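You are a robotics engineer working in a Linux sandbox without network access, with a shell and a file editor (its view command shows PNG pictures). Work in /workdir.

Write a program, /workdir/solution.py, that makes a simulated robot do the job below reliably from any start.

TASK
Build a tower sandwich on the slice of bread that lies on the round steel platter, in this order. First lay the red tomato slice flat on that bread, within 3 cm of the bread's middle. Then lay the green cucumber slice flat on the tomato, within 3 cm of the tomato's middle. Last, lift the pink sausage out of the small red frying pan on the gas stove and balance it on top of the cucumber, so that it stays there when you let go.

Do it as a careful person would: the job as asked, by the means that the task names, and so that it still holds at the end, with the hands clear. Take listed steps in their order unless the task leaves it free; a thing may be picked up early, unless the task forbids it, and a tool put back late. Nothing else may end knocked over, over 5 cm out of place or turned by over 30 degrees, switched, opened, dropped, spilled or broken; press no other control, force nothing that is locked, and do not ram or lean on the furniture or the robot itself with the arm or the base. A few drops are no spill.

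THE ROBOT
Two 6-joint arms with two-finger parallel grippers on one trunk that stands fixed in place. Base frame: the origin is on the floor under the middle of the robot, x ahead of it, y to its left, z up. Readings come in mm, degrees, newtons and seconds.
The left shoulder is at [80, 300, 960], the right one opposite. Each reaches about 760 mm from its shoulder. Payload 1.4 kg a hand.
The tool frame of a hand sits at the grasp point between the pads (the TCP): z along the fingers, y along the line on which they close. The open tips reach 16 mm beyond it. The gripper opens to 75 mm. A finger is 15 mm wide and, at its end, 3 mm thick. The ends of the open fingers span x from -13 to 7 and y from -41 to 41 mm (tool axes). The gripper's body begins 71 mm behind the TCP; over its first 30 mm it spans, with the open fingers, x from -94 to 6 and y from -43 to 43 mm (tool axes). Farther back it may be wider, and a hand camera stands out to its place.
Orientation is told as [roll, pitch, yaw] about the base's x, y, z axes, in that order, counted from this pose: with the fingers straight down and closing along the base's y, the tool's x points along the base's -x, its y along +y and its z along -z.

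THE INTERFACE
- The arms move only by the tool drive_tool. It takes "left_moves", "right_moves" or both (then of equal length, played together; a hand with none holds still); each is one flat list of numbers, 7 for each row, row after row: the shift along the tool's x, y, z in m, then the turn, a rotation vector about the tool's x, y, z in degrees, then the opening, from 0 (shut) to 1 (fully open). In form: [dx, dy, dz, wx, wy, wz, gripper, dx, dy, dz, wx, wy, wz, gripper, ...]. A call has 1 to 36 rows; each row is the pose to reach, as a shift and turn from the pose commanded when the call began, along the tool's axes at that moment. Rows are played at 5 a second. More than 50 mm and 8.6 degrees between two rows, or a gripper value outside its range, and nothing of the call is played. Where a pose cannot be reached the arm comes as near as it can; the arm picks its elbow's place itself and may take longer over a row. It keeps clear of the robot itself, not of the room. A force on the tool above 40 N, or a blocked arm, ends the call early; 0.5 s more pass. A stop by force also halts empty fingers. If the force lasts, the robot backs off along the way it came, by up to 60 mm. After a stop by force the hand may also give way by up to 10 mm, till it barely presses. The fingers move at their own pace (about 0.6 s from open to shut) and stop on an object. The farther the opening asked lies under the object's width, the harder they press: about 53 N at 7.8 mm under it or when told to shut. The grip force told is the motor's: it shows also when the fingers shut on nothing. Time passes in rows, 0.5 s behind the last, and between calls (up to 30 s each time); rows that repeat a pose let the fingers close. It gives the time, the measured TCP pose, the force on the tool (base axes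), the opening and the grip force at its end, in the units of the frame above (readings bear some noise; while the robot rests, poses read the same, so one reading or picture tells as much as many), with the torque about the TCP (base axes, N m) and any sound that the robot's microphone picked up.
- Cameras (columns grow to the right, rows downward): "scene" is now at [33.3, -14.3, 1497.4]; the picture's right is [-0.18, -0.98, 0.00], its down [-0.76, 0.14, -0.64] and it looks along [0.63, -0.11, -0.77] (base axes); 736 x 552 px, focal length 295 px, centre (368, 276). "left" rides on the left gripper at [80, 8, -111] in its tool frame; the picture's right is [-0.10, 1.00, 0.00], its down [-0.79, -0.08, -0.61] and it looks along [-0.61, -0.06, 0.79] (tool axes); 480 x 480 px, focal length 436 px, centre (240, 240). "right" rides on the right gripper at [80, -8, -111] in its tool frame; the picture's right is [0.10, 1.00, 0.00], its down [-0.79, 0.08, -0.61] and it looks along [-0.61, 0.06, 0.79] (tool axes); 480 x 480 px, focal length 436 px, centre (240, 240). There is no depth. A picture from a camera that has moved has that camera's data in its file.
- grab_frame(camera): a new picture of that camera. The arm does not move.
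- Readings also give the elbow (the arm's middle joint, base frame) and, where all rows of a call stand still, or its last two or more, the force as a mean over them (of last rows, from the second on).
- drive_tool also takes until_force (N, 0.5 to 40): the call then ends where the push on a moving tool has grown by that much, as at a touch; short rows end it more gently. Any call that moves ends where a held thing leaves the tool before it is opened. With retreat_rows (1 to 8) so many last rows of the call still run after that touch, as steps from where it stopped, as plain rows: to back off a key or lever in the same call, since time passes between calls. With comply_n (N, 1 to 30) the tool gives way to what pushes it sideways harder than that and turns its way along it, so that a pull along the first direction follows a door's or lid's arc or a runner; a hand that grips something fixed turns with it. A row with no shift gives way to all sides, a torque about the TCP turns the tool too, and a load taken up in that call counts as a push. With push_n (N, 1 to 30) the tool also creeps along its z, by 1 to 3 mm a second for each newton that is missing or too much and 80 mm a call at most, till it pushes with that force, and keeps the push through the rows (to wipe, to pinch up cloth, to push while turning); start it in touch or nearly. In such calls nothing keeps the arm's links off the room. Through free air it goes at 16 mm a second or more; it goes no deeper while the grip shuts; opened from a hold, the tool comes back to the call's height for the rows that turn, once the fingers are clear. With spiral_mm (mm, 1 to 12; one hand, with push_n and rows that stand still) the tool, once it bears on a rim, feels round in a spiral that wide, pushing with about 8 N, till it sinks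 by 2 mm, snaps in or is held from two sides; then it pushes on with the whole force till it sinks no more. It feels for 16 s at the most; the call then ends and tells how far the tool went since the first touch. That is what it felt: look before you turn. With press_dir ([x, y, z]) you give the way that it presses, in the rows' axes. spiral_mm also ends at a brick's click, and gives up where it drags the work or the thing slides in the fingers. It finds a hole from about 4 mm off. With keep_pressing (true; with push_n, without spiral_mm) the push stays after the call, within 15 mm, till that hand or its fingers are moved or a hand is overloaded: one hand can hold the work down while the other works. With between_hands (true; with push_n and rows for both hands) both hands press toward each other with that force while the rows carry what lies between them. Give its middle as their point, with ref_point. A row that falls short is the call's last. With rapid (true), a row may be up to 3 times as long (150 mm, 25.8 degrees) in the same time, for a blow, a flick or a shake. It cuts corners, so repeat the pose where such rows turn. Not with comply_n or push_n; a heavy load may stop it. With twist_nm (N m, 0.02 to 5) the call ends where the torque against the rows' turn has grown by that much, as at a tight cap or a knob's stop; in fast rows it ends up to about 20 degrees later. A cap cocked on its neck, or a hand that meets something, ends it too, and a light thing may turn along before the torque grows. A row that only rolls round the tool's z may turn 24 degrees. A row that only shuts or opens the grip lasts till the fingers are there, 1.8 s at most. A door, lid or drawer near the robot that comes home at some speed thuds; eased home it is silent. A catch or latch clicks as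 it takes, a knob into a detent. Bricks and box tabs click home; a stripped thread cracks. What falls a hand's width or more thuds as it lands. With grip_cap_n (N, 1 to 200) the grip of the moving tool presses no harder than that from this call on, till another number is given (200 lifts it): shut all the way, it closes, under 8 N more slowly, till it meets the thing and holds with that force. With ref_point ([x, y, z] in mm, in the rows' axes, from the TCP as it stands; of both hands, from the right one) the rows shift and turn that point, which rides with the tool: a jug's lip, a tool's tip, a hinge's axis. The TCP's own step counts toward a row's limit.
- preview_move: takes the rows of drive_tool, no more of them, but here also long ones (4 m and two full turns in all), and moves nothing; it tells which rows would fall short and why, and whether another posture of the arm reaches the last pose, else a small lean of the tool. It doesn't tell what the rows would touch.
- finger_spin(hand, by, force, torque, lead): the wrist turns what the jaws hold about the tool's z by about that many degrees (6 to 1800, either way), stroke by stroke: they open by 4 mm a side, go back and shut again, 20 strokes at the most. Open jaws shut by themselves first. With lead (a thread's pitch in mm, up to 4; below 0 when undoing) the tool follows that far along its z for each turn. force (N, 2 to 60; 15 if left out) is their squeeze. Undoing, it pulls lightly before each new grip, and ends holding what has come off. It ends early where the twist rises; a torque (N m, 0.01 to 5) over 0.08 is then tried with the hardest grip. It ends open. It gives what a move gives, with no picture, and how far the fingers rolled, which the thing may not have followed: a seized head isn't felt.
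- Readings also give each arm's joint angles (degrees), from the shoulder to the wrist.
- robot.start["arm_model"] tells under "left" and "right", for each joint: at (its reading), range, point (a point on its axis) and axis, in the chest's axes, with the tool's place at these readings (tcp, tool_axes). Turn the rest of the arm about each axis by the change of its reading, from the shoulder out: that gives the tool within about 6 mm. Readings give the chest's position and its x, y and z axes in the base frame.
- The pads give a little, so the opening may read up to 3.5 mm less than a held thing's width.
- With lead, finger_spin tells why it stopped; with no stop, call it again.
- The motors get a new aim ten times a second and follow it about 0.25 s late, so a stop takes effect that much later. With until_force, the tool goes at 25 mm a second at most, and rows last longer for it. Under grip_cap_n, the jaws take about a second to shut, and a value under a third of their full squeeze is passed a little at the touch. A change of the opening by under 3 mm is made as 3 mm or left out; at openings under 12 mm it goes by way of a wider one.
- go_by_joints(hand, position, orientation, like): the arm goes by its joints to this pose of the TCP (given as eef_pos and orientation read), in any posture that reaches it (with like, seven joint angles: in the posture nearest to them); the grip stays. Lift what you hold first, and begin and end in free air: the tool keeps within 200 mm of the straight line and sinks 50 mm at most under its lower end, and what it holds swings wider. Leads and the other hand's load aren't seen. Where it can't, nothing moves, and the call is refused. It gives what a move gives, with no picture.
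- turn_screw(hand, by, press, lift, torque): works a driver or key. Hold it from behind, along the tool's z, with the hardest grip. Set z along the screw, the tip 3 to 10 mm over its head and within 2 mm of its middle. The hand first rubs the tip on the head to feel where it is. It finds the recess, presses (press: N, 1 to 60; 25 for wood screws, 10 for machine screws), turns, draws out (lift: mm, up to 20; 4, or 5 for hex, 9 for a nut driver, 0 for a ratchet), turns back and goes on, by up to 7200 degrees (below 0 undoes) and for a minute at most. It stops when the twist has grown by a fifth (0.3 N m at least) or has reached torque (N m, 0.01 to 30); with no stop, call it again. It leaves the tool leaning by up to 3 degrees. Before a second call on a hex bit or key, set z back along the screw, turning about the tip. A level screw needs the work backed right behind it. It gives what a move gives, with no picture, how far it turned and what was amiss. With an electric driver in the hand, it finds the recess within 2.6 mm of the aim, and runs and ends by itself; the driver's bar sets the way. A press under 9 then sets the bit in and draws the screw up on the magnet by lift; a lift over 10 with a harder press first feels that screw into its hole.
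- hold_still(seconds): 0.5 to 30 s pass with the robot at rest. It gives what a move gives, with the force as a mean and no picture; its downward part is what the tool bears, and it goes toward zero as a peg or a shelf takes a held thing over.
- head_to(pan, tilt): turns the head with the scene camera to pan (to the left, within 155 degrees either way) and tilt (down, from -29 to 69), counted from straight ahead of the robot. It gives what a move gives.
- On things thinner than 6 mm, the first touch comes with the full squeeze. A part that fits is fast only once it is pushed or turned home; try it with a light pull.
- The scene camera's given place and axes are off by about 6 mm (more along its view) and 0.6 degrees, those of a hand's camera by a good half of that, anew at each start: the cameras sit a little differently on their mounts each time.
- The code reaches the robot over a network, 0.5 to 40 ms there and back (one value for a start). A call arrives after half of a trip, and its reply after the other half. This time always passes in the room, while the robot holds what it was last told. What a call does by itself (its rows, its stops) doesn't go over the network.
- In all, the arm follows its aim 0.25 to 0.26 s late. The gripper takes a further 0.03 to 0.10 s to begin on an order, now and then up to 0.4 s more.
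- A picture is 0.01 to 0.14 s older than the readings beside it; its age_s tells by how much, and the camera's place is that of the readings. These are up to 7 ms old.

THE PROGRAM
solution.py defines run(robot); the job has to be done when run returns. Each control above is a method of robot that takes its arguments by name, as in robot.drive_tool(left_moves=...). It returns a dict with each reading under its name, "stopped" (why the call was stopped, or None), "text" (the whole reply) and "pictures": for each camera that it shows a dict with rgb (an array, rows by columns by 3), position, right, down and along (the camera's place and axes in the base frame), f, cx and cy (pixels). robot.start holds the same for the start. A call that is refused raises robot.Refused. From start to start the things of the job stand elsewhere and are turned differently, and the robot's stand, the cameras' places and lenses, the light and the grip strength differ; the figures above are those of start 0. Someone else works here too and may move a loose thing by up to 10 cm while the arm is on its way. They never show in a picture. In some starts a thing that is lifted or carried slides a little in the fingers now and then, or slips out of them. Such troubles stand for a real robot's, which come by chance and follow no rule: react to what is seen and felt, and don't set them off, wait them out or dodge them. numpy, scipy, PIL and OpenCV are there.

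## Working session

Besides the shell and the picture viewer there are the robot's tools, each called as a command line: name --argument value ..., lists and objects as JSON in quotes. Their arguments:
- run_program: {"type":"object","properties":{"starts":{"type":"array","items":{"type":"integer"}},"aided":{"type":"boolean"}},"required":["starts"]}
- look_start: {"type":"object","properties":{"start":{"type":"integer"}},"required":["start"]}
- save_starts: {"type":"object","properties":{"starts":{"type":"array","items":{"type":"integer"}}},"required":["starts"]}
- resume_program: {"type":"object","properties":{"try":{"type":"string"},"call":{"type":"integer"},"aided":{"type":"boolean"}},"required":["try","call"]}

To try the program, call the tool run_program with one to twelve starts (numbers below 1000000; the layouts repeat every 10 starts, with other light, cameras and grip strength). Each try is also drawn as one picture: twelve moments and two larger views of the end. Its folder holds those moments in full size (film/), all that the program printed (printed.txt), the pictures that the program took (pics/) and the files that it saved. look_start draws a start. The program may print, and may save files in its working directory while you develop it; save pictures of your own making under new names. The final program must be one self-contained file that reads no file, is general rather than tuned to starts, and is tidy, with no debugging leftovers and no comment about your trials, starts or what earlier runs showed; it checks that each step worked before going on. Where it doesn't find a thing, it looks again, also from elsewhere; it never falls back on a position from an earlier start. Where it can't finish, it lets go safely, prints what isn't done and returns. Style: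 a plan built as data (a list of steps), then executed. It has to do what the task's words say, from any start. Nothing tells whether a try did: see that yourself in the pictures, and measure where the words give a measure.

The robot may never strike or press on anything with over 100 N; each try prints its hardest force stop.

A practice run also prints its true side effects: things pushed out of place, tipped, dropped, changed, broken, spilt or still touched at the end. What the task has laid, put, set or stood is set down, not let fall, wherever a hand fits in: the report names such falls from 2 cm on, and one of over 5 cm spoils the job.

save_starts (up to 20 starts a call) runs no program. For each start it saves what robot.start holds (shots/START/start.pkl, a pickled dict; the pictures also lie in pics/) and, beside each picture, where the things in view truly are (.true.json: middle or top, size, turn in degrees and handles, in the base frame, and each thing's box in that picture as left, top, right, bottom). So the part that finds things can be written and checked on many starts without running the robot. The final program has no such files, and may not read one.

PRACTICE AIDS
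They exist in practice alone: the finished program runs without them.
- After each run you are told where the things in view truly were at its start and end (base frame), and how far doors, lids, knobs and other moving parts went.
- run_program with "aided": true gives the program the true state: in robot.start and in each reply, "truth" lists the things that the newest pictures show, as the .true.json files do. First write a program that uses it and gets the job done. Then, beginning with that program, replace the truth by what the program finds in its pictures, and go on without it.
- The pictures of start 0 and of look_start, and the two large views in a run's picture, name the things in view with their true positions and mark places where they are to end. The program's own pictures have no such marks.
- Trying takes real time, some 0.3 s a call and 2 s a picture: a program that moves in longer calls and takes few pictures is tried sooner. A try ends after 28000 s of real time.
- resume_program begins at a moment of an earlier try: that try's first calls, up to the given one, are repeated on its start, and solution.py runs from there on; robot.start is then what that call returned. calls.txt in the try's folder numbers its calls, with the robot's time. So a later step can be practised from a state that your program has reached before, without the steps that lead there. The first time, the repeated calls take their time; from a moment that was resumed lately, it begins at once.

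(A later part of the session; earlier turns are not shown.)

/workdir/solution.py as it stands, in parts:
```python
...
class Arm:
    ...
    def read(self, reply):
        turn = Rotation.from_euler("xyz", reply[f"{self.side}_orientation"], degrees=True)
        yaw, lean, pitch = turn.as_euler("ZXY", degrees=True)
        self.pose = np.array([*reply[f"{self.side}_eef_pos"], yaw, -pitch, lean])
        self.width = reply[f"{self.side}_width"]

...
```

```bash
cd /workdir/dev; cat harness.py; cat res.py; cat build.sh; ./build.sh; python3 -c "import ast;ast.parse(open('/workdir/solution.py').read())"
```

```text
# ======== development harness
import pickle, traceback
np.set_printoptions(suppress=True, precision=1, linewidth=200)
_run = run
LOG = []; TRUTH = {}; DBG = open('debug.txt', 'w')
def dbg(*a): print(*a, file=DBG, flush=True)
NAMES = {'slice of tomato': TOMATO, 'slice of cucumber': CUCUMBER, 'sausage': SAUSAGE, 'slice of bread': BREAD}
class Spy:
    def __init__(s, r): s.r = r; s.start = r.start; s.Refused = r.Refused; s.n = 0
    def __getattr__(s, name):
        def call(**kw):
            out = getattr(s.r, name)(**kw); s.n += 1
            for t in out.get('truth') or []:
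                if t['name'] in NAMES and not ('bread' in t['name'] and (t['centre'][2] > 900 or t['centre'][1] > 200)):
                    TRUTH[NAMES[t['name']]] = np.array(t['centre'])
            LOG.append(dict(out, call=name, n=s.n))
            if name == 'grab_frame': dbg(f'#{s.n} pic', kw['camera'])
            if name == 'drive_tool':
                s.last = out
                if out['stopped'] or 'reach' in out['text'] or 'short' in out['text'] or 'other arm' in out['text'] or 'sound' in out['text']: dbg(f'#{s.n} !!', out['stopped'], [l for l in out['text'].split('\n') if 'reach' in l or 'short' in l or 'other arm' in l or 'sound' in l])
            return out
        return call
def _wrap(cls, name, show):
    f = getattr(cls, name)
    def g(self, *a, **k):
        try: out = f(self, *a, **k)
        except Trouble as e: dbg(name, 'TROUBLE', e); raise
        show(self, out, *a, **k); return out
    setattr(cls, name, g)
def _seen(s): return None if s is None else f'{s.middle} y{s.yaw:.0f} m{s.match:.2f} err{s.middle - TRUTH[s.kind] if s.kind in TRUTH else ""}'
_wrap(Arm, 'drive', lambda s, o, *a, **k: s.side == 'right' and dbg(f'  #{s.robot.n} t{s.robot.last["t"]:.0f} at', s.pose, 'lag', (s.pose - s.aim)[:3], 'w', s.width, 'F', s.robot.last['right_ft_force'], s.robot.last['right_gripper_force']))
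_wrap(Kitchen, 'recognise', lambda s, o, v, kind, *a: dbg('recognise', kind.name, _seen(o)))
_wrap(Cook, 'sight', lambda s, o, v, kind, *a: dbg('sight', kind.name, _seen(o)))
_wrap(Planner, 'grip', lambda s, o, *a, **k: dbg('GRIP', o))
_wrap(Planner, 'viewpoint', lambda s, o, *a: dbg('VIEW', o))
_wrap(Planner, 'path', lambda s, o, *a: dbg('PATH', len(o), 'zmax', max(p[2] for p in o).round()))
def _gauge(s, o, cam, hand, held, base):
    B = np.array([heading(hand[3]), heading(hand[3] + 90), UP]); rest = {TOMATO: 10.5, CUCUMBER: 7, SAUSAGE: 13.5}[held.kind]
    true = hand[:3] + TRUTH[base.kind] + UP * rest - TRUTH[held.kind]
    dbg('GAUGE', held.kind.name[:3], cam, f'gap{hand[2] - true[2]:.0f} m{held.match:.1f}/{base.match:.1f}', 'this', B @ (s.readings[cam][0] - true), 'all', B @ (s.position() - true))
_wrap(Gauge, 'note', _gauge)
_wrap(Arm, 'pinch', lambda s, o, k: dbg('PINCH', k.name[:3], o, s.width, s.squeeze, 'moved', TRUTH[k] - LASTDOWN.get(k, 0)))
LASTDOWN = {}
def _down(s, o, p, *a, **k):
    LASTDOWN.update(TRUTH)
    dbg('DOWN', s.pose, 'off', (s.pose - p)[:3], f'press {o:.1f} tip {lowest_tip(s.pose, s.width):.1f}', {k.name[:3]: v.tolist() for k, v in TRUTH.items() if apart(v, s.pose) < 70})
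_wrap(Arm, 'descend', _down)
_wrap(Cook, 'inspect', lambda s, o, st, *a: dbg('INSPECT', st.thing.name, o, {k.name[:3]: v.tolist() for k, v in TRUTH.items() if apart(v, TRUTH.get(BREAD, v)) < 130}))
def run(robot):
    spy = Spy(robot)
    try: _run(spy)
    except Exception: traceback.print_exc(); dbg(traceback.format_exc())
    pickle.dump([robot.start] + LOG, open('log.pkl', 'wb'))
# compact results of a run number, from the logs
import sys,glob,pickle,re,numpy as np
def show(d,verbose):
    L=pickle.load(open(d+'/log.pkl','rb')); T={}
    for r in L:
        for t in r.get('truth') or []:
            if 'bread' in t['name'] and (t['centre'][2]>900 or t['centre'][1]>200): continue
            T[t['name'].split()[-1]]=np.array(t['centre'])
    P=[l.strip() for l in open(d+'/printed.txt') if not l.startswith('The ')]
    try: e=' '.join(f"{a[:3]}{(T[a]-T[b]).astype(int).tolist()}" for a,b in(('tomato','bread'),('cucumber','tomato'),('sausage','cucumber')))
    except KeyError: e='?'
    print(d.split('/')[-1],f"t{max(r.get('t',0) for r in L):.0f}",e,*[p[:110] for p in P],sep=' | ')
    if verbose:
        for l in open(d+'/debug.txt'):
            if re.match(verbose,l): print('   ',re.sub(r'\s+',' ',l.strip()).replace('.0,',',').replace('.0]',']')[:190])
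for d in sorted(glob.glob(f'/workdir/runs/{sys.argv[1]}*'),key=lambda d:int(d.split('start')[-1])): show(d,sys.argv[2] if len(sys.argv)>2 else None)
#!/bin/sh
cd /workdir/dev
cat p1_things.py p2_vision.py p3_arm.py p4_kitchen.py p5_cook.py > ../solution.py
[ "$1" = final ] || cat harness.py >> ../solution.py
python3 -c "import ast;ast.parse(open('../solution.py').read())"; wc -l ../solution.py
1144 ../solution.py
```

run_program --starts '[0,2,4,7,8]' --aided true

```text
start 0: the program ran to its end; ended at 557 s after 337 calls; force stops 0; side effects: none; picture: runs/014_start0/film.png
truly, at the start (base frame, mm): slice of tomato middle [410.0, -439.0, 804.0], turned 165.0 degrees; slice of bread middle [468.0, -27.0, 824.0]; slice of cucumber middle [420.0, -220.0, 817.0], turned 180.0 degrees; chopping board middle [463.0, -88.0, 807.0], turned 180.0 degrees; steel platter middle [468.0, -25.0, 825.0], turned 180.0 degrees; right press dial middle [611.0, -115.0, 864.0], turned to 0.0 degrees (shut 0.0, open 240.0); left press dial middle [611.0, 150.0, 864.0], turned to 0.0 degrees (shut 0.0, open 240.0); drip tray middle [629.0, 46.0, 915.0], turned 180.0 degrees
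truly, at the end (base frame, mm): slice of tomato middle [466.0, -27.0, 835.0], turned -100.0 degrees; slice of bread middle [468.0, -27.0, 824.0]; slice of cucumber middle [463.0, -28.0, 842.0], turned -160.0 degrees; sausage middle [738.0, -348.0, 903.0]; steel platter middle [468.0, -25.0, 825.0], turned 180.0 degrees; left press dial middle [611.0, 150.0, 864.0], turned to 0.0 degrees (shut 0.0, open 240.0); drip tray middle [629.0, 46.0, 915.0], turned 180.0 degrees; chopping board middle [463.0, -88.0, 807.0], turned 180.0 degrees; slice of bread middle [719.0, 113.0, 979.0]; slice of bread middle [719.0, 113.0, 966.0]; right press dial middle [611.0, -115.0, 864.0], turned to 0.0 degrees (shut 0.0, open 240.0); slice of bread middle [718.0, 113.0, 1004.0]; slice of bread middle [719.0, 114.0, 991.0]; jug lid middle [452.0, -680.0, 980.0], turned 180.0 degrees; left press lid middle [817.0, 166.0, 1051.0], turned to 17.5 degrees (shut 0.0, open 42.0); drink jug middle [452.0, -680.0, 883.0], turned 180.0 degrees
truly, parts that move: right press dial turns from 0 (shut) to 240 (open) degrees: 0 at the start, 0 to 0 on the way, 0 at the end; left press dial turns from 0 (shut) to 240 (open) degrees: 0 at the start, 0 to 0 on the way, 0 at the end; cartridge lever slides from 0 (shut) to 30 (open) mm: 30 at the start, 30 to 30 on the way, 30 at the end; stove knob turns from 0 (shut) to 150 (open) degrees: 0 at the start, 0 to 0 on the way, 0 at the end; left press lid turns from 0 (shut) to 42 (open) degrees: 17.5 at the start, 17.5 to 17.5 on the way, 17.5 at the end; right press lid turns from 0 (shut) to 42 (open) degrees: 20.5 at the start, 20.5 to 20.5 on the way, 20.5 at the end; cartridge cover turns from 0 (shut) to 92 (open) degrees: -0 at the start, -0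 to -0 on the way, -0 at the end
Trouble with the tomato slice: stopped in row 5 (right hand): the held thing left the tool.
Trouble with the tomato slice: the hand camera has no view of the tomato slice.
Trouble with the tomato slice: the hand camera has no view of the tomato slice.
The tomato slice lies on the bread.
Trouble with the cucumber slice: stopped in row 5 (right hand): the held thing left the tool.
Trouble with the cucumber slice: stopped in row 4 (right hand): the held thing left the tool.
Trouble with the cucumber slice: stopped in row 4 (right hand): the held thing left the tool.
Trouble with the cucumber slice: stopped in row 4 (right hand): the held thing left the tool.
The cucumber slice lies on the tomato slice.
Trouble with the sausage: the sausage is no longer under the hand.
Trouble with the sausage: the sausage is no longer under the hand.
Trouble with the sausage: the sausage is no longer under the hand.
Not done: the sausage does not lie on the cucumber slice.

start 2: the program ran to its end; ended at 351 s after 262 calls; force stops 0; side effects: none; picture: runs/014_start2/film.png
truly, at the start (base frame, mm): slice of tomato middle [363.0, -488.0, 804.0], turned 42.0 degrees; slice of bread middle [368.0, -27.0, 824.0]; slice of cucumber middle [320.0, -220.0, 817.0], turned 180.0 degrees; sausage middle [638.0, -348.0, 903.0]; chopping board middle [363.0, -88.0, 807.0], turned 180.0 degrees; right press dial middle [511.0, -115.0, 864.0], turned to 0.0 degrees (shut 0.0, open 240.0); left press dial middle [511.0, 150.0, 864.0], turned to 0.0 degrees (shut 0.0, open 240.0); steel platter middle [368.0, -25.0, 825.0], turned 180.0 degrees; red frying pan middle [551.0, -320.0, 920.0], turned 174.0 degrees; drip tray middle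 [529.0, 46.0, 915.0], turned 180.0 degrees; slice of bread middle [618.0, 113.0, 1004.0]; slice of bread middle [619.0, 114.0, 991.0]; slice of bread middle [619.0, 113.0, 979.0]; slice of bread middle [619.0, 113.0, 966.0]; cartridge lever middle [505.0, -507.0, 828.0], slid to 30.0 (shut 0.0, open 30.0); slice of bread middle [562.0, 537.0, 810.0]
truly, at the end (base frame, mm): slice of tomato middle [369.0, -25.0, 834.0], turned 88.0 degrees; slice of bread middle [368.0, -27.0, 824.0]; slice of cucumber middle [370.0, -25.0, 841.0], turned -154.0 degrees; sausage middle [377.0, -23.0, 853.0]; steel platter middle [368.0, -25.0, 825.0], turned 180.0 degrees; left press dial middle [511.0, 150.0, 864.0], turned to 0.0 degrees (shut 0.0, open 240.0); drip tray middle [529.0, 46.0, 915.0], turned 180.0 degrees; chopping board middle [363.0, -88.0, 807.0], turned 180.0 degrees; slice of bread middle [619.0, 113.0, 966.0]; slice of bread middle [619.0, 113.0, 979.0]; jug lid middle [352.0, -680.0, 980.0], turned 180.0 degrees; slice of bread middle [619.0, 114.0, 991.0]; slice of bread middle [618.0, 113.0, 1004.0]; right press dial middle [511.0, -115.0, 864.0], turned to 0.0 degrees (shut 0.0, open 240.0); drink jug middle [352.0, -680.0, 883.0], turned 180.0 degrees; left press lid middle [717.0, 166.0, 1051.0], turned to 17.5 degrees (shut 0.0, open 42.0)
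truly, parts that move: right press dial turns from 0 (shut) to 240 (open) degrees: 0 at the start, 0 to 0 on the way, 0 at the end; left press dial turns from 0 (shut) to 240 (open) degrees: 0 at the start, 0 to 0 on the way, 0 at the end; cartridge lever slides from 0 (shut) to 30 (open) mm: 30 at the start, 30 to 30 on the way, 30 at the end; stove knob turns from 0 (shut) to 150 (open) degrees: 0 at the start, 0 to 0 on the way, 0 at the end; right counter drawer slides from 0 (shut) to 380 (open) mm: 0 at the start, 0 to 0 on the way, 0 at the end; right press lid turns from 0 (shut) to 42 (open) degrees: 20.5 at the start, 20.5 to 20.5 on the way, 20.5 at the end; left press lid turns from 0 (shut) to 42 (open) degrees: 17.5 at the start, 17.5 to 17.5 on the way, 17.5 at the end; cartridge cover turns from 0 (shut) to 92 (open) degrees: -0 at the start, -0 to -0 on the way, -0 at the end
Trouble with the tomato slice: stopped in row 5 (right hand): the held thing left the tool.
The tomato slice lies on the bread.
The cucumber slice lies on the tomato slice.
Trouble with the sausage: stopped in row 5 (right hand): the held thing left the tool.
Trouble with the sausage: stopped in row 5 (right hand): the held thing left the tool.
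Trouble with the sausage: stopped in row 2 (right hand): the held thing left the tool.
The sausage lies on the cucumber slice.

start 4: the program ran to its end; ended at 423 s after 249 calls; force stops 0; side effects: none; picture: runs/014_start4/film.png
truly, at the start (base frame, mm): slice of tomato middle [491.0, -456.0, 804.0], turned -46.0 degrees; slice of bread middle [468.0, 23.0, 824.0]; slice of cucumber middle [420.0, -170.0, 817.0], turned 180.0 degrees; steel platter middle [468.0, 25.0, 825.0], turned 180.0 degrees; chopping board middle [463.0, -38.0, 807.0], turned 180.0 degrees; right press dial middle [611.0, -65.0, 864.0], turned to 0.0 degrees (shut 0.0, open 240.0); drip tray middle [629.0, 96.0, 915.0], turned 180.0 degrees; red frying pan middle [651.0, -270.0, 920.0], turned 174.0 degrees
truly, at the end (base frame, mm): slice of tomato middle [466.0, 24.0, 835.0], turned -30.0 degrees; slice of bread middle [468.0, 24.0, 824.0]; slice of cucumber middle [464.0, 25.0, 842.0], turned 157.0 degrees; sausage middle [738.0, -298.0, 903.0]; steel platter middle [468.0, 25.0, 825.0], turned 180.0 degrees; left press dial middle [611.0, 200.0, 864.0], turned to 0.0 degrees (shut 0.0, open 240.0); drip tray middle [629.0, 96.0, 915.0], turned 180.0 degrees; chopping board middle [463.0, -38.0, 807.0], turned 180.0 degrees; slice of bread middle [719.0, 163.0, 979.0]; slice of bread middle [720.0, 163.0, 966.0]; slice of bread middle [719.0, 164.0, 991.0]; slice of bread middle [718.0, 163.0, 1004.0]; right press dial middle [611.0, -65.0, 864.0], turned to 0.0 degrees (shut 0.0, open 240.0); jug lid middle [452.0, -630.0, 980.0], turned 180.0 degrees; drink jug middle [452.0, -630.0, 883.0], turned 180.0 degrees; left press lid middle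 [817.0, 216.0, 1051.0], turned to 17.5 degrees (shut 0.0, open 42.0)
truly, parts that move: right press dial turns from 0 (shut) to 240 (open) degrees: 0 at the start, 0 to 0 on the way, 0 at the end; left press dial turns from 0 (shut) to 240 (open) degrees: 0 at the start, 0 to 0 on the way, 0 at the end; left press lid turns from 0 (shut) to 42 (open) degrees: 17.5 at the start, 17.5 to 17.5 on the way, 17.5 at the end; cartridge lever slides from 0 (shut) to 30 (open) mm: 30 at the start, 30 to 30 on the way, 30 at the end; stove knob turns from 0 (shut) to 150 (open) degrees: 0 at the start, 0 to 0 on the way, 0 at the end; cartridge cover turns from 0 (shut) to 92 (open) degrees: -0 at the start, -0 to -0 on the way, -0 at the end; griddle dial turns from 0 (shut) to 240 (open) degrees: 0 at the start, 0 to 0 on the way, 0 at the end; right press lid turns from 0 (shut) to 42 (open) degrees: 20.5 at the start, 20.5 to 20.5 on the way, 20.5 at the end
Trouble with the tomato slice: stopped in row 5 (right hand): the held thing left the tool.
The tomato slice lies on the bread.
Trouble with the cucumber slice: stopped in row 4 (right hand): the held thing left the tool.
The cucumber slice lies on the tomato slice.
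Trouble with the sausage: the hand has no way to take the sausage where it lies.
Trouble with the sausage: the hand has no way to take the sausage where it lies.
Trouble with the sausage: the fingers did not close on the sausage.
Trouble with the sausage: the hand has no way to take the sausage where it lies.
Trouble with the sausage: the hand has no way to take the sausage where it lies.
Trouble with the sausage: the hand has no way to take the sausage where it lies.
Trouble with the sausage: the hand has no way to take the sausage where it lies.
Trouble with the sausage: the hand has no way to take the sausage where it lies.
Not done: the sausage does not lie on the cucumber slice.

start 7: the program ran to its end; ended at 342 s after 226 calls; force stops 0; side effects: none; picture: runs/014_start7/film.png
truly, at the start (base frame, mm): slice of tomato middle [473.0, -439.0, 804.0], turned 19.0 degrees; slice of bread middle [418.0, 23.0, 824.0]; slice of cucumber middle [370.0, -170.0, 817.0], turned 180.0 degrees; sausage middle [688.0, -298.0, 903.0]; steel platter middle [418.0, 25.0, 825.0], turned 180.0 degrees; chopping board middle [413.0, -38.0, 807.0], turned 180.0 degrees; drip tray middle [579.0, 96.0, 915.0], turned 180.0 degrees; right press dial middle [561.0, -65.0, 864.0], turned to 0.0 degrees (shut 0.0, open 240.0); left press dial middle [561.0, 200.0, 864.0], turned to 0.0 degrees (shut 0.0, open 240.0); red frying pan middle [601.0, -270.0, 920.0], turned 174.0 degrees; slice of bread middle [668.0, 163.0, 1004.0]; cartridge lever middle [555.0, -457.0, 828.0], slid to 30.0 (shut 0.0, open 30.0)
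truly, at the end (base frame, mm): slice of tomato middle [418.0, 23.0, 834.0], turned 62.0 degrees; slice of bread middle [418.0, 23.0, 824.0]; slice of cucumber middle [415.0, 17.0, 841.0], turned -167.0 degrees; sausage middle [416.0, 10.0, 854.0]; steel platter middle [418.0, 25.0, 825.0], turned 180.0 degrees; left press dial middle [561.0, 200.0, 864.0], turned to 0.0 degrees (shut 0.0, open 240.0); drip tray middle [579.0, 96.0, 915.0], turned 180.0 degrees; chopping board middle [413.0, -38.0, 807.0], turned 180.0 degrees; right press dial middle [561.0, -65.0, 864.0], turned to 0.0 degrees (shut 0.0, open 240.0); slice of bread middle [670.0, 163.0, 966.0]; slice of bread middle [669.0, 163.0, 979.0]; slice of bread middle [669.0, 164.0, 991.0]; slice of bread middle [668.0, 163.0, 1004.0]; jug lid middle [402.0, -630.0, 980.0], turned 180.0 degrees; drink jug middle [402.0, -630.0, 883.0], turned 180.0 degrees; left press lid middle [767.0, 216.0, 1051.0], turned to 17.5 degrees (shut 0.0, open 42.0)
truly, parts that move: right press dial turns from 0 (shut) to 240 (open) degrees: 0 at the start, 0 to 0 on the way, 0 at the end; left press dial turns from 0 (shut) to 240 (open) degrees: 0 at the start, 0 to 0 on the way, 0 at the end; cartridge lever slides from 0 (shut) to 30 (open) mm: 30 at the start, 30 to 30 on the way, 30 at the end; left press lid turns from 0 (shut) to 42 (open) degrees: 17.5 at the start, 17.5 to 17.5 on the way, 17.5 at the end; stove knob turns from 0 (shut) to 150 (open) degrees: 0 at the start, 0 to 0 on the way, 0 at the end; cartridge cover turns from 0 (shut) to 92 (open) degrees: -0 at the start, -0 to -0 on the way, -0 at the end; right press lid turns from 0 (shut) to 42 (open) degrees: 20.5 at the start, 20.5 to 20.5 on the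 way, 20.5 at the end; griddle dial turns from 0 (shut) to 240 (open) degrees: 0 at the start, 0 to 0 on the way, 0 at the end
The tomato slice lies on the bread.
The cucumber slice lies on the tomato slice.
Trouble with the sausage: stopped in row 5 (right hand): the held thing left the tool.
Trouble with the sausage: stopped in row 4 (right hand): the held thing left the tool.
Trouble with the sausage: stopped in row 4 (right hand): the held thing left the tool.
Trouble with the sausage: the sausage is not in its place on the cucumber slice.
The sausage lies on the cucumber slice.

start 8: the program ran to its end; ended at 290 s after 212 calls; force stops 0; side effects: cucumber broken; picture: runs/014_start8/film.png
truly, at the start (base frame, mm): slice of tomato middle [224.0, -364.0, 804.0], turned 73.0 degrees; slice of bread middle [318.0, 23.0, 824.0]; slice of cucumber middle [270.0, -170.0, 817.0], turned 180.0 degrees; steel platter middle [318.0, 25.0, 825.0], turned 180.0 degrees; chopping board middle [313.0, -38.0, 807.0], turned 180.0 degrees; drip tray middle [479.0, 96.0, 915.0], turned 180.0 degrees; right press dial middle [461.0, -65.0, 864.0], turned to 0.0 degrees (shut 0.0, open 240.0); left press dial middle [461.0, 200.0, 864.0], turned to 0.0 degrees (shut 0.0, open 240.0); red frying pan middle [501.0, -270.0, 920.0], turned 174.0 degrees; cartridge lever middle [455.0, -457.0, 828.0], slid to 30.0 (shut 0.0, open 30.0); gas stove middle [601.0, -379.0, 844.0], turned 180.0 degrees; right press lid middle [670.0, -28.0, 1058.0], turned to 20.5 degrees (shut 0.0, open 42.0); stove knob middle [454.0, -525.0, 846.0], turned to 0.0 degrees (shut 0.0, open 150.0); left press lid middle [667.0, 216.0, 1051.0], turned to 17.5 degrees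 (shut 0.0, open 42.0)
truly, at the end (base frame, mm): slice of tomato middle [318.0, 26.0, 834.0], turned 160.0 degrees; slice of bread middle [318.0, 23.0, 824.0]; slice of cucumber middle [319.0, 28.0, 841.0], turned 111.0 degrees; sausage middle [321.0, 33.0, 855.0]; steel platter middle [318.0, 25.0, 825.0], turned 180.0 degrees; left press dial middle [461.0, 200.0, 864.0], turned to 0.0 degrees (shut 0.0, open 240.0); drip tray middle [479.0, 96.0, 915.0], turned 180.0 degrees; chopping board middle [313.0, -38.0, 807.0], turned 180.0 degrees; jug lid middle [302.0, -630.0, 980.0], turned 180.0 degrees; drink jug middle [302.0, -630.0, 883.0], turned 180.0 degrees; slice of bread middle [570.0, 163.0, 966.0]; slice of bread middle [569.0, 163.0, 979.0]; right press dial middle [461.0, -65.0, 864.0], turned to 0.0 degrees (shut 0.0, open 240.0); slice of bread middle [569.0, 164.0, 991.0]; slice of bread middle [568.0, 163.0, 1004.0]; griddle dial middle [403.0, -745.0, 925.0], turned to 0.0 degrees (shut 0.0, open 240.0)
truly, parts that move: right press dial turns from 0 (shut) to 240 (open) degrees: 0 at the start, 0 to 0 on the way, 0 at the end; left press dial turns from 0 (shut) to 240 (open) degrees: 0 at the start, 0 to 0 on the way, 0 at the end; cartridge lever slides from 0 (shut) to 30 (open) mm: 30 at the start, 30 to 30 on the way, 30 at the end; right press lid turns from 0 (shut) to 42 (open) degrees: 20.5 at the start, 20.5 to 20.5 on the way, 20.5 at the end; stove knob turns from 0 (shut) to 150 (open) degrees: 0 at the start, 0 to 0 on the way, 0 at the end; left press lid turns from 0 (shut) to 42 (open) degrees: 17.5 at the start, 17.5 to 17.5 on the way, 17.5 at the end; right counter drawer slides from 0 (shut) to 380 (open) mm: 0 at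 the start, 0 to 0 on the way, 0 at the end; griddle dial turns from 0 (shut) to 240 (open) degrees: 0 at the start, 0 to 0 on the way, 0 at the end
Trouble with the tomato slice: stopped in row 5 (right hand): the held thing left the tool.
The tomato slice lies on the bread.
Trouble with the cucumber slice: stopped in row 5 (right hand): the held thing left the tool.
The cucumber slice lies on the tomato slice.
Trouble with the sausage: stopped in row 4 (right hand): the held thing left the tool.
The sausage lies on the cucumber slice.
```

```bash
cd /workdir/dev; python3 res.py 014_start8 'GAUGE|PINCH|DOWN|INSPECT|GRIP|#\d+ !!'; cat tr.py
```

```text
014_start8 | t290 | tom[0, 3, 10] cuc[1, 2, 7] sau[2, 5, 14] | Trouble with the tomato slice: stopped in row 5 (right hand): the held thing left the tool. | Trouble with the cucumber slice: stopped in row 5 (right hand): the held thing left the tool. | Trouble with the sausage: stopped in row 4 (right hand): the held thing left the tool.
    GRIP [ 223.4 -370.6 824. 6.7 0. 0. ]
    GRIP [ 222.1 -371. 821.8 6.7 0. 0. ]
    DOWN [ 223.3 -371.1 815.4 6.9 -0.1 -0.1] off [ 1.2 -0.1 -6.4] press 5.5 tip 799.3 {'tom': [224, -364, 804]}
    #23 !! stopped in row 5 (right hand): the held thing left the tool; the commanded pose is now the measured one []
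    GRIP [ 225.3 -372.6 822.7 -53.7 0. 0. ]
    GRIP [ 222.3 -372.9 820.7 -53.7 0. 0. ]
    DOWN [ 222.6 -373.2 817. -54.2 0.8 0.5] off [ 0.3 -0.3 -3.7] press 5.8 tip 800.6 {'tom': [224, -367, 804]}
    PINCH tom True 48.8 3.4 moved [ 3. -2. 0.]
    GAUGE tom above gap35 m0.9/0.9 this [-0.7 -0. 7.5] all [3.2 0.9 0.5]
    GAUGE tom above gap36 m0.8/0.8 this [-0.9 0.6 6.3] all [ 3. 1. -0.7]
    GAUGE tom above gap37 m0.8/0.8 this [-1.2 1.8 6.1] all [ 2.8 2.3 -1.1]
    DOWN [305. 33.8 862.5 41.4 -0.4 0.5] off [-0.5 -0.8 -0.3] press 0.0 tip 846.2 {'tom': [318, 25, 847], 'bre': [318, 23, 824]}
    GAUGE tom side gap12 m0.9/1.0 this [ 0.4 1.6 -2.7] all [ 1.1 2.4 -1.9]
    GAUGE tom above gap12 m1.0/1.0 this [-2.2 -0.1 7.6] all [ 1.8 1.1 -1.3]
    DOWN [306.1 34.4 854.3 41.3 0.1 0.6] off [0.5 0.5 0.6] press 0.0 tip 838.0 {'tom': [319, 26, 839], 'bre': [318, 23, 824]}
    INSPECT tomato slice True {'tom': [319, 26, 835], 'bre': [318, 23, 824]}
    GRIP [ 268.1 -161.2 833.7 33.7 0. 0. ]
    GRIP [ 263.7 -162.4 832.2 33.7 0. 0. ]
    DOWN [ 264.1 -161.7 830.1 33.9 -0. 0.1] off [ 0.4 0.7 -2.1] press 6.1 tip 814.0 {'cuc': [270, -170, 817]}
    #98 !! stopped in row 5 (right hand): the held thing left the tool; the commanded pose is now the measured one []
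    GRIP [ 276.8 -153.7 819. 74. 0. 0. ]
    GRIP [ 265.1 -158.4 821.9 74. 0. 0. ]
    DOWN [ 266.2 -158.7 829.3 74.3 0.3 -0.5] off [ 1.1 -0.3 7.4] press 6.4 tip 813.0 {'cuc': [270, -170, 817]}
    PINCH cuc True 36.6 3.6 moved [ 2. -1. 0.]
    GAUGE cuc side gap33 m0.5/0.7 this [-9.9 35.4 14.7] all [ 0.1 -3. -1.6]
    GAUGE cuc above gap33 m0.8/0.9 this [-1.7 3.1 5.4] all [-0.3 3.2 1.6]
    DOWN [310.5 41.9 874.3 6.1 0.4 -0.2] off [0.2 0.1 0.1] press 0.0 tip 858.2 {'tom': [318, 26, 835], 'bre': [318, 23, 824], 'cuc': [316, 29, 858]}
    GAUGE cuc side gap16 m0.6/0.7 this [-9.2 35.9 16.4] all [-0.6 3.2 0.8]
    GAUGE cuc above gap16 m0.8/0.8 this [-9.4 -1.2 18.1] all [ 0.6 -0.4 0.2]
    DOWN [312.3 38. 863.4 5.9 0.3 -0.3] off [-0.8 -0.6 -0.1] press 0.0 tip 847.3 {'tom': [318, 26, 835], 'bre': [318, 23, 824], 'cuc': [317, 26, 848]}
    INSPECT cucumber slice True {'tom': [318, 26, 835], 'bre': [318, 23, 824], 'cuc': [317, 26, 842]}
    GRIP [ 588. -297.4 917.3 -40.1 30. 0. ]
    GRIP [ 586.8 -292.2 917.7 -40.1 30. 0. ]
    DOWN [ 586.2 -291.8 917.1 -40. 30. 0. ] off [-0.6 0.4 -0.6] press 9.4 tip 899.7 {'sau': [588, -298, 903]}
    #163 !! stopped in row 4 (right hand): the held thing left the tool; the commanded pose is now the measured one []
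    GRIP [ 588.4 -296.2 917.8 -40.6 30. 0. ]
    GRIP [ 586.9 -291. 918.3 -40.6 30. 0. ]
    DOWN [ 586.9 -290.6 916.7 -40.6 30.3 0.3] off [ 0. 0.4 -1.6] press 11.0 tip 899.2 {'sau': [589, -297, 904]}
    PINCH sau True 12.9 3.0 moved [0. 0. 0.]
    GAUGE sau side gap32 m1.0/0.6 this [-25.2 -65.3 -27.4] all [-15.3 -38.9 -15.1]
    GAUGE sau above gap32 m0.9/1.0 this [12.4 1.8 1.9] all [6.5 1.5 3.4]
    DOWN [307.3 42.6 894.5 41.3 30.3 0. ] off [1.8 2.6 0.3] press 0.0 tip 877.2 {'tom': [318, 26, 835], 'bre': [318, 23, 824], 'cuc': [317, 26, 842], 'sau': [322, 33, 873]}
    GAUGE sau side gap18 m1.0/0.6 this [-21.6 -59.4 -25.6] all [6.1 1.2 2.8]
    GAUGE sau above gap18 m0.9/1.0 this [12.9 0.9 0.4] all [7. 0.6 3.1]
    DOWN [306.9 40.9 884.8 41.4 30.4 0. ] off [-0.3 0.2 -0.3] press 0.0 tip 867.5 {'tom': [318, 26, 835], 'bre': [318, 23, 824], 'cuc': [317, 26, 842], 'sau': [322, 32, 863]}
    INSPECT sausage True {'tom': [318, 26, 834], 'bre': [318, 23, 824], 'cuc': [319, 28, 841], 'sau': [321, 33, 855]}
# trace truth around a call range: tr.py run a b
import sys,pickle,numpy as np
from scipy.spatial.transform import Rotation as R
L=pickle.load(open(f'/workdir/runs/{sys.argv[1]}/log.pkl','rb'))[1:]
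a,b=int(sys.argv[2]),int(sys.argv[3])
for r in L:
    if a<=r['n']<=b and r['call']!='grab_frame':
        T={t['name'].split()[-1][:3]:t for t in r.get('truth') or [] if not('bread' in t['name'] and (t['centre'][2]>900 or t['centre'][1]>200))}
        s=' '.join(f"{k}{[int(x) for x in T[k]['centre']]}".replace(' ','') for k in('bre','tom','cuc','sau') if k in T)
        if 'sau' in T and 'corners' in T['sau']:
            c=np.array(T['sau']['corners']); e=sorted([c[1]-c[0],c[2]-c[1]],key=lambda v:-np.linalg.norm(v)); l=e[0]*np.sign(e[0][0]); s+=f" yaw{np.degrees(np.arctan2(l[1],l[0])):.0f} pit{np.degrees(np.arcsin(l[2]/np.linalg.norm(l))):.0f} roll{np.degrees(np.arcsin(e[1][2]/np.linalg.norm(e[1]))):.0f}"
        print(r['n'],f"t{r['t']:.1f}",[round(x) for x in r['right_eef_pos']],'w',r['right_width'],'g',r['right_gripper_force'],s)
```

```bash
cd /workdir/dev; python3 res.py 014 'PINCH|#\d+ !!' | cut -c1-150
```

```text
014_start0 | t557 | tom[-2, 0, 11] cuc[-3, -1, 7] sau[275, -320, 61] | Trouble with the tomato slice: stopped in row 5 (right hand): the held thing le
    #31 !! stopped in row 5 (right hand): the held thing left the tool; the commanded pose is now the measured one []
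    PINCH tom True 49.7 2.9 moved [-1. -1. 0.]
    #131 !! stopped in row 5 (right hand): the held thing left the tool; the commanded pose is now the measured one []
    #166 !! stopped in row 4 (right hand): the held thing left the tool; the commanded pose is now the measured one []
    #200 !! stopped in row 4 (right hand): the held thing left the tool; the commanded pose is now the measured one []
    #218 !! None ['left hand out of reach, approached as far as the arm can: row 1 (row 1: joint 4 at its end (1 is at the shoulder); short by 8.0 mm 
    #235 !! stopped in row 4 (right hand): the held thing left the tool; the commanded pose is now the measured one []
    PINCH cuc True 39.3 5.5 moved [-1. 3. 0.]
014_start2 | t351 | tom[1, 2, 10] cuc[1, 0, 7] sau[7, 2, 12] | Trouble with the tomato slice: stopped in row 5 (right hand): the held thing left the t
    #25 !! stopped in row 5 (right hand): the held thing left the tool; the commanded pose is now the measured one []
    PINCH tom True 49.5 3.5 moved [ 2. -4. 0.]
    PINCH cuc True 39.4 5.1 moved [ 1. -4. 0.]
    #148 !! stopped in row 5 (right hand): the held thing left the tool; the commanded pose is now the measured one []
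    #173 !! stopped in row 5 (right hand): the held thing left the tool; the commanded pose is now the measured one []
    #199 !! stopped in row 2 (right hand): the held thing left the tool; the commanded pose is now the measured one []
    PINCH sau True 13.8 2.7 moved [0. 0. 0.]
014_start4 | t423 | tom[-2, 0, 11] cuc[-2, 1, 7] sau[274, -323, 61] | Trouble with the tomato slice: stopped in row 5 (right hand): the held thing lef
    #28 !! stopped in row 5 (right hand): the held thing left the tool; the commanded pose is now the measured one []
    PINCH tom True 49.6 3.1 moved [-1. 0. 0.]
    #108 !! stopped in row 4 (right hand): the held thing left the tool; the commanded pose is now the measured one []
    PINCH cuc True 39.2 4.4 moved [-1. 1. 0.]
    PINCH sau False 10.0 0.0 moved [0. 0. 0.]
014_start7 | t342 | tom[0, 0, 10] cuc[-3, -6, 7] sau[1, -7, 13] | Trouble with the sausage: stopped in row 5 (right hand): the held thing left the too
    PINCH tom True 50.0 2.8 moved [ 0. -3. 0.]
    PINCH cuc True 39.5 4.3 moved [ 0. -1. 0.]
    #115 !! stopped in row 5 (right hand): the held thing left the tool; the commanded pose is now the measured one []
    #140 !! stopped in row 4 (right hand): the held thing left the tool; the commanded pose is now the measured one []
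    #166 !! stopped in row 4 (right hand): the held thing left the tool; the commanded pose is now the measured one []
    PINCH sau True 12.3 3.0 moved [ 0. -1. 0.]
014_start8 | t290 | tom[0, 3, 10] cuc[1, 2, 7] sau[2, 5, 14] | Trouble with the tomato slice: stopped in row 5 (right hand): the held thing left the t
    #23 !! stopped in row 5 (right hand): the held thing left the tool; the commanded pose is now the measured one []
    PINCH tom True 48.8 3.4 moved [ 3. -2. 0.]
    #98 !! stopped in row 5 (right hand): the held thing left the tool; the commanded pose is now the measured one []
    PINCH cuc True 36.6 3.6 moved [ 2. -1. 0.]
    #163 !! stopped in row 4 (right hand): the held thing left the tool; the commanded pose is now the measured one []
    PINCH sau True 12.9 3.0 moved [0. 0. 0.]
```

```bash
cd /workdir/dev; python3 tr.py 014_start8 19 26; python3 tr.py 014_start8 94 101; python3 tr.py 014_start8 160 166;  python3 - <<'E'
import pickle
L=pickle.load(open('/workdir/runs/014_start8/log.pkl','rb'))[1:]
for r in L:
    if r['n'] in (22,23,98): print(r['text']); print()
E
```

```text
19 t32.4 [223, -371, 816] w 74.7 g 0.1 bre[318,23,824] tom[224,-364,804] cuc[270,-170,817] sau[588,-298,903] yaw-42 pit1 roll-14
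20 t33.1 [223, -371, 815] w 74.7 g 0.0 bre[318,23,824] tom[224,-364,804] cuc[270,-170,817] sau[588,-298,903] yaw-42 pit1 roll-14
21 t33.9 [222, -371, 816] w 75.1 g 0.1 bre[318,23,824] tom[224,-364,804] cuc[270,-170,817] sau[588,-298,903] yaw-42 pit1 roll-14
22 t35.6 [222, -371, 816] w 60.3 g 0.1 bre[318,23,824] tom[224,-367,804] cuc[270,-170,817] sau[588,-298,903] yaw-42 pit1 roll-14
23 t37.9 [222, -372, 816] w 47.0 g 5.3 bre[318,23,824] tom[224,-367,804] cuc[270,-170,817] sau[588,-298,903] yaw-42 pit1 roll-14
24 t39.0 [222, -372, 816] w 47.0 g 5.9 bre[318,23,824] tom[224,-367,804] cuc[270,-170,817] sau[588,-298,903] yaw-42 pit1 roll-14
25 t40.3 [222, -371, 816] w 65.1 g 0.1 bre[318,23,824] tom[224,-367,804] cuc[270,-170,817] sau[588,-298,903] yaw-42 pit1 roll-14
26 t41.6 [220, -370, 842] w 65.1 g 0.0 bre[318,23,824] tom[224,-367,804] cuc[270,-170,817] sau[588,-298,903] yaw-42 pit1 roll-14
94 t121.4 [264, -162, 830] w 68.1 g 0.1 bre[318,24,824] tom[319,26,835] cuc[270,-170,817] sau[588,-298,903] yaw-42 pit1 roll-14
95 t122.1 [264, -162, 830] w 68.1 g 0.0 bre[318,24,824] tom[319,26,835] cuc[270,-170,817] sau[588,-298,903] yaw-42 pit1 roll-14
96 t122.8 [264, -162, 831] w 68.1 g 0.0 bre[318,24,824] tom[319,26,835] cuc[270,-170,817] sau[588,-298,903] yaw-42 pit1 roll-14
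97 t125.1 [263, -162, 831] w 44.0 g 0.0 bre[318,24,824] tom[319,26,835] cuc[270,-170,817] sau[588,-298,903] yaw-42 pit1 roll-14
98 t126.5 [263, -162, 831] w 38.5 g 0.0 bre[318,24,824] tom[319,26,835] cuc[270,-170,817] sau[588,-298,903] yaw-42 pit1 roll-14
99 t127.6 [263, -162, 831] w 38.5 g 0.1 bre[318,24,824] tom[319,26,835] cuc[270,-170,817] sau[588,-298,903] yaw-42 pit1 roll-14
100 t128.9 [263, -162, 831] w 56.6 g 0.0 bre[318,24,824] tom[319,26,835] cuc[270,-170,817] sau[588,-298,903] yaw-42 pit1 roll-14
101 t130.2 [262, -164, 856] w 56.6 g 0.0 bre[318,24,824] tom[319,26,835] cuc[270,-170,817] sau[588,-298,903] yaw-42 pit1 roll-14
160 t212.3 [586, -292, 917] w 46.2 g 0.0 bre[318,23,824] tom[318,26,835] cuc[317,26,842] sau[588,-298,903] yaw-42 pit1 roll-14
161 t213.1 [585, -292, 922] w 46.6 g 0.1 bre[318,23,824] tom[318,26,835] cuc[317,26,842] sau[588,-298,903] yaw-42 pit1 roll-14
162 t215.4 [587, -292, 923] w 22.6 g 0.2 bre[318,23,824] tom[318,26,835] cuc[317,26,842] sau[588,-297,903] yaw-42 pit-0 roll13
163 t217.6 [587, -292, 924] w 12.9 g 1.9 bre[318,23,824] tom[318,26,835] cuc[317,26,842] sau[589,-297,904] yaw-41 pit-0 roll13
164 t218.7 [587, -292, 924] w 12.9 g 1.5 bre[318,23,824] tom[318,26,835] cuc[317,26,842] sau[589,-297,904] yaw-41 pit-1 roll10
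165 t220.0 [588, -292, 924] w 31.1 g 0.0 bre[318,23,824] tom[318,26,835] cuc[317,26,842] sau[589,-297,904] yaw-42 pit-0 roll13
166 t221.3 [582, -290, 952] w 31.1 g 0.1 bre[318,23,824] tom[318,26,835] cuc[317,26,842] sau[589,-297,904] yaw-42 pit-0 roll13
t: 35.6
left_eef_pos: [264.3, 152.9, 948.5]
left_orientation: [-0.1, -40.4, -64.6]
left_ft_force: [0.9, 0.1, 1.1]
left_mean force: [1.19, 0.24, 1.13]
left_torque: [0.07, 0.04, 0.05]
left_width: 75.1
left_gripper_force: 0.2
left_joint angles: [24.8, -27.2, 0.0, 137.6, 36.4, 65.4, -32.4]
left_elbow: [-31.0, 341.7, 1194.9]
right_eef_pos: [222.0, -371.3, 816.0]
right_orientation: [-0.2, 0.2, 7.1]
right_ft_force: [-0.3, -0.5, 1.3]
right_mean force: [0.44, -0.18, 0.83]
right_torque: [0.0, 0.01, -0.01]
right_width: 60.3
right_gripper_force: 0.1
right_joint angles: [-17.5, 1.8, 0.0, 143.7, 34.7, 90.3, -24.6]
right_elbow: [87.0, -307.9, 1223.9]
right joints allow a turn about the tool's z of: [100.0, -80.0]
chest position: [0.1, -0.1, 960.0]
chest axes: [[1.0, 0.0, 0.0], [0.0, 1.0, 0.0], [0.0, 0.0, 1.0]]
head pan, tilt: [-17.9, 51.9]

t: 37.9
left_eef_pos: [264.2, 152.9, 948.5]
left_orientation: [-0.1, -40.4, -64.6]
left_ft_force: [1.8, 0.2, 0.2]
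left_mean force: [1.29, 0.09, 0.99]
left_torque: [0.04, 0.03, 0.01]
left_width: 75.1
left_gripper_force: 0.1
left_joint angles: [24.8, -27.2, 0.0, 137.7, 36.4, 65.4, -32.4]
left_elbow: [-31.0, 341.7, 1194.9]
right_eef_pos: [221.9, -371.7, 815.8]
right_orientation: [-0.1, 0.2, 7.1]
right_ft_force: [-0.3, 0.2, 1.3]
right_mean force: [-0.57, 0.34, 0.96]
right_torque: [-0.06, 0.0, -0.03]
right_width: 47.0
right_gripper_force: 5.3
right_joint angles: [-17.8, 1.8, 0.0, 143.6, 34.7, 90.1, -24.9]
right_elbow: [87.0, -309.0, 1224.0]
right joints allow a turn about the tool's z of: [110.0, -90.0]
chest position: [0.1, -0.1, 960.0]
chest axes: [[1.0, 0.0, 0.0], [0.0, 1.0, 0.0], [0.0, 0.0, 1.0]]
head pan, tilt: [-17.9, 51.9]
stopped in row 5 (right hand): the held thing left the tool; the commanded pose is now the measured one

t: 126.5
left_eef_pos: [264.2, 153.0, 948.3]
left_orientation: [-0.1, -40.4, -64.6]
left_ft_force: [0.1, -0.4, -0.4]
left_mean force: [0.11, 0.08, -0.21]
left_torque: [-0.04, 0.01, 0.0]
left_width: 75.1
left_gripper_force: 0.0
left_joint angles: [24.8, -27.2, 0.0, 137.7, 36.4, 65.4, -32.4]
left_elbow: [-31.0, 341.7, 1194.9]
right_eef_pos: [263.2, -161.9, 830.7]
right_orientation: [0.2, 0.2, 34.0]
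right_ft_force: [0.7, 0.7, 1.8]
right_mean force: [0.89, 0.1, 1.89]
right_torque: [0.03, 0.02, 0.04]
right_width: 38.5
right_gripper_force: 0.0
right_joint angles: [34.1, 14.0, 0.0, 124.9, 41.3, 89.8, 0.1]
right_elbow: [129.8, -253.0, 1216.0]
right joints allow a turn about the tool's z of: [120.0, -120.0]
chest position: [0.1, -0.1, 960.0]
chest axes: [[1.0, 0.0, 0.0], [0.0, 1.0, 0.0], [0.0, 0.0, 1.0]]
head pan, tilt: [-17.9, 51.9]
stopped in row 5 (right hand): the held thing left the tool; the commanded pose is now the measured one
```

```bash
cd /workdir/dev; python3 - <<'E'
import pickle,glob
for d in sorted(glob.glob('/workdir/runs/014*')):
    L=pickle.load(open(d+'/log.pkl','rb'))[1:]
    for i,r in enumerate(L):
        if r['call']=='drive_tool' and r['stopped']:
            print(d[-6:],[(x['n'],x['right_width'],x['right_gripper_force']) for x in L[i-2:i+3] if x['call']=='drive_tool'])
E
```

```text
start0 [(29, 74.9, 0.1), (30, 59.9, 0.1), (31, 47.7, 4.6), (32, 47.7, 4.7), (33, 65.8, 0.0)]
start0 [(129, 67.6, 0.1), (130, 43.5, 0.1), (131, 38.5, 8.9), (132, 38.5, 8.7), (133, 56.6, 0.0)]
start0 [(164, 68.5, 0.1), (165, 44.2, 0.1), (166, 38.5, 8.9), (167, 38.5, 9.7), (168, 56.6, 0.0)]
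start0 [(198, 68.5, 0.0), (199, 44.4, 0.2), (200, 38.4, 8.8), (201, 38.4, 9.1), (202, 56.4, 0.0)]
start0 [(233, 68.5, 0.0), (234, 44.2, 0.1), (235, 38.4, 9.5), (236, 38.4, 9.0), (237, 56.4, 0.0)]
start2 [(23, 75.0, 0.1), (24, 59.8, 0.1), (25, 47.6, 4.4), (26, 47.8, 5.1), (27, 65.6, 0.0)]
start2 [(146, 47.9, 0.0), (147, 24.0, 0.0), (148, 11.6, 4.3), (149, 11.6, 4.0), (150, 29.6, 0.0)]
start2 [(171, 46.6, 0.0), (172, 21.4, 0.0), (173, 12.6, 2.3), (174, 12.6, 1.9), (175, 30.4, 0.1)]
start2 [(197, 46.6, 0.2), (198, 22.4, 0.1), (199, 10.9, 3.1), (200, 10.9, 3.5), (201, 28.7, 0.0)]
start4 [(26, 75.1, 0.1), (27, 60.3, 0.0), (28, 47.7, 4.8), (29, 47.7, 5.1), (30, 65.5, 0.1)]
start4 [(106, 67.3, 0.0), (107, 43.7, 0.1), (108, 38.5, 9.1), (109, 38.5, 9.2), (110, 56.2, 0.1)]
start7 [(113, 46.5, 0.0), (114, 21.5, 0.0), (115, 12.0, 4.8), (116, 12.0, 4.0), (117, 29.8, 0.0)]
start7 [(138, 46.9, 0.0), (139, 23.0, 0.2), (140, 11.6, 4.5), (141, 11.4, 4.0), (142, 29.4, 0.0)]
start7 [(164, 47.3, 0.1), (165, 22.4, 0.1), (166, 12.5, 1.5), (167, 12.5, 2.0), (168, 30.6, 0.1)]
start8 [(21, 75.1, 0.1), (22, 60.3, 0.1), (23, 47.0, 5.3), (24, 47.0, 5.9), (25, 65.1, 0.1)]
start8 [(96, 68.1, 0.0), (97, 44.0, 0.0), (98, 38.5, 0.0), (99, 38.5, 0.1), (100, 56.6, 0.0)]
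start8 [(161, 46.6, 0.1), (162, 22.6, 0.2), (163, 12.9, 1.9), (164, 12.9, 1.5), (165, 31.1, 0.0)]
```

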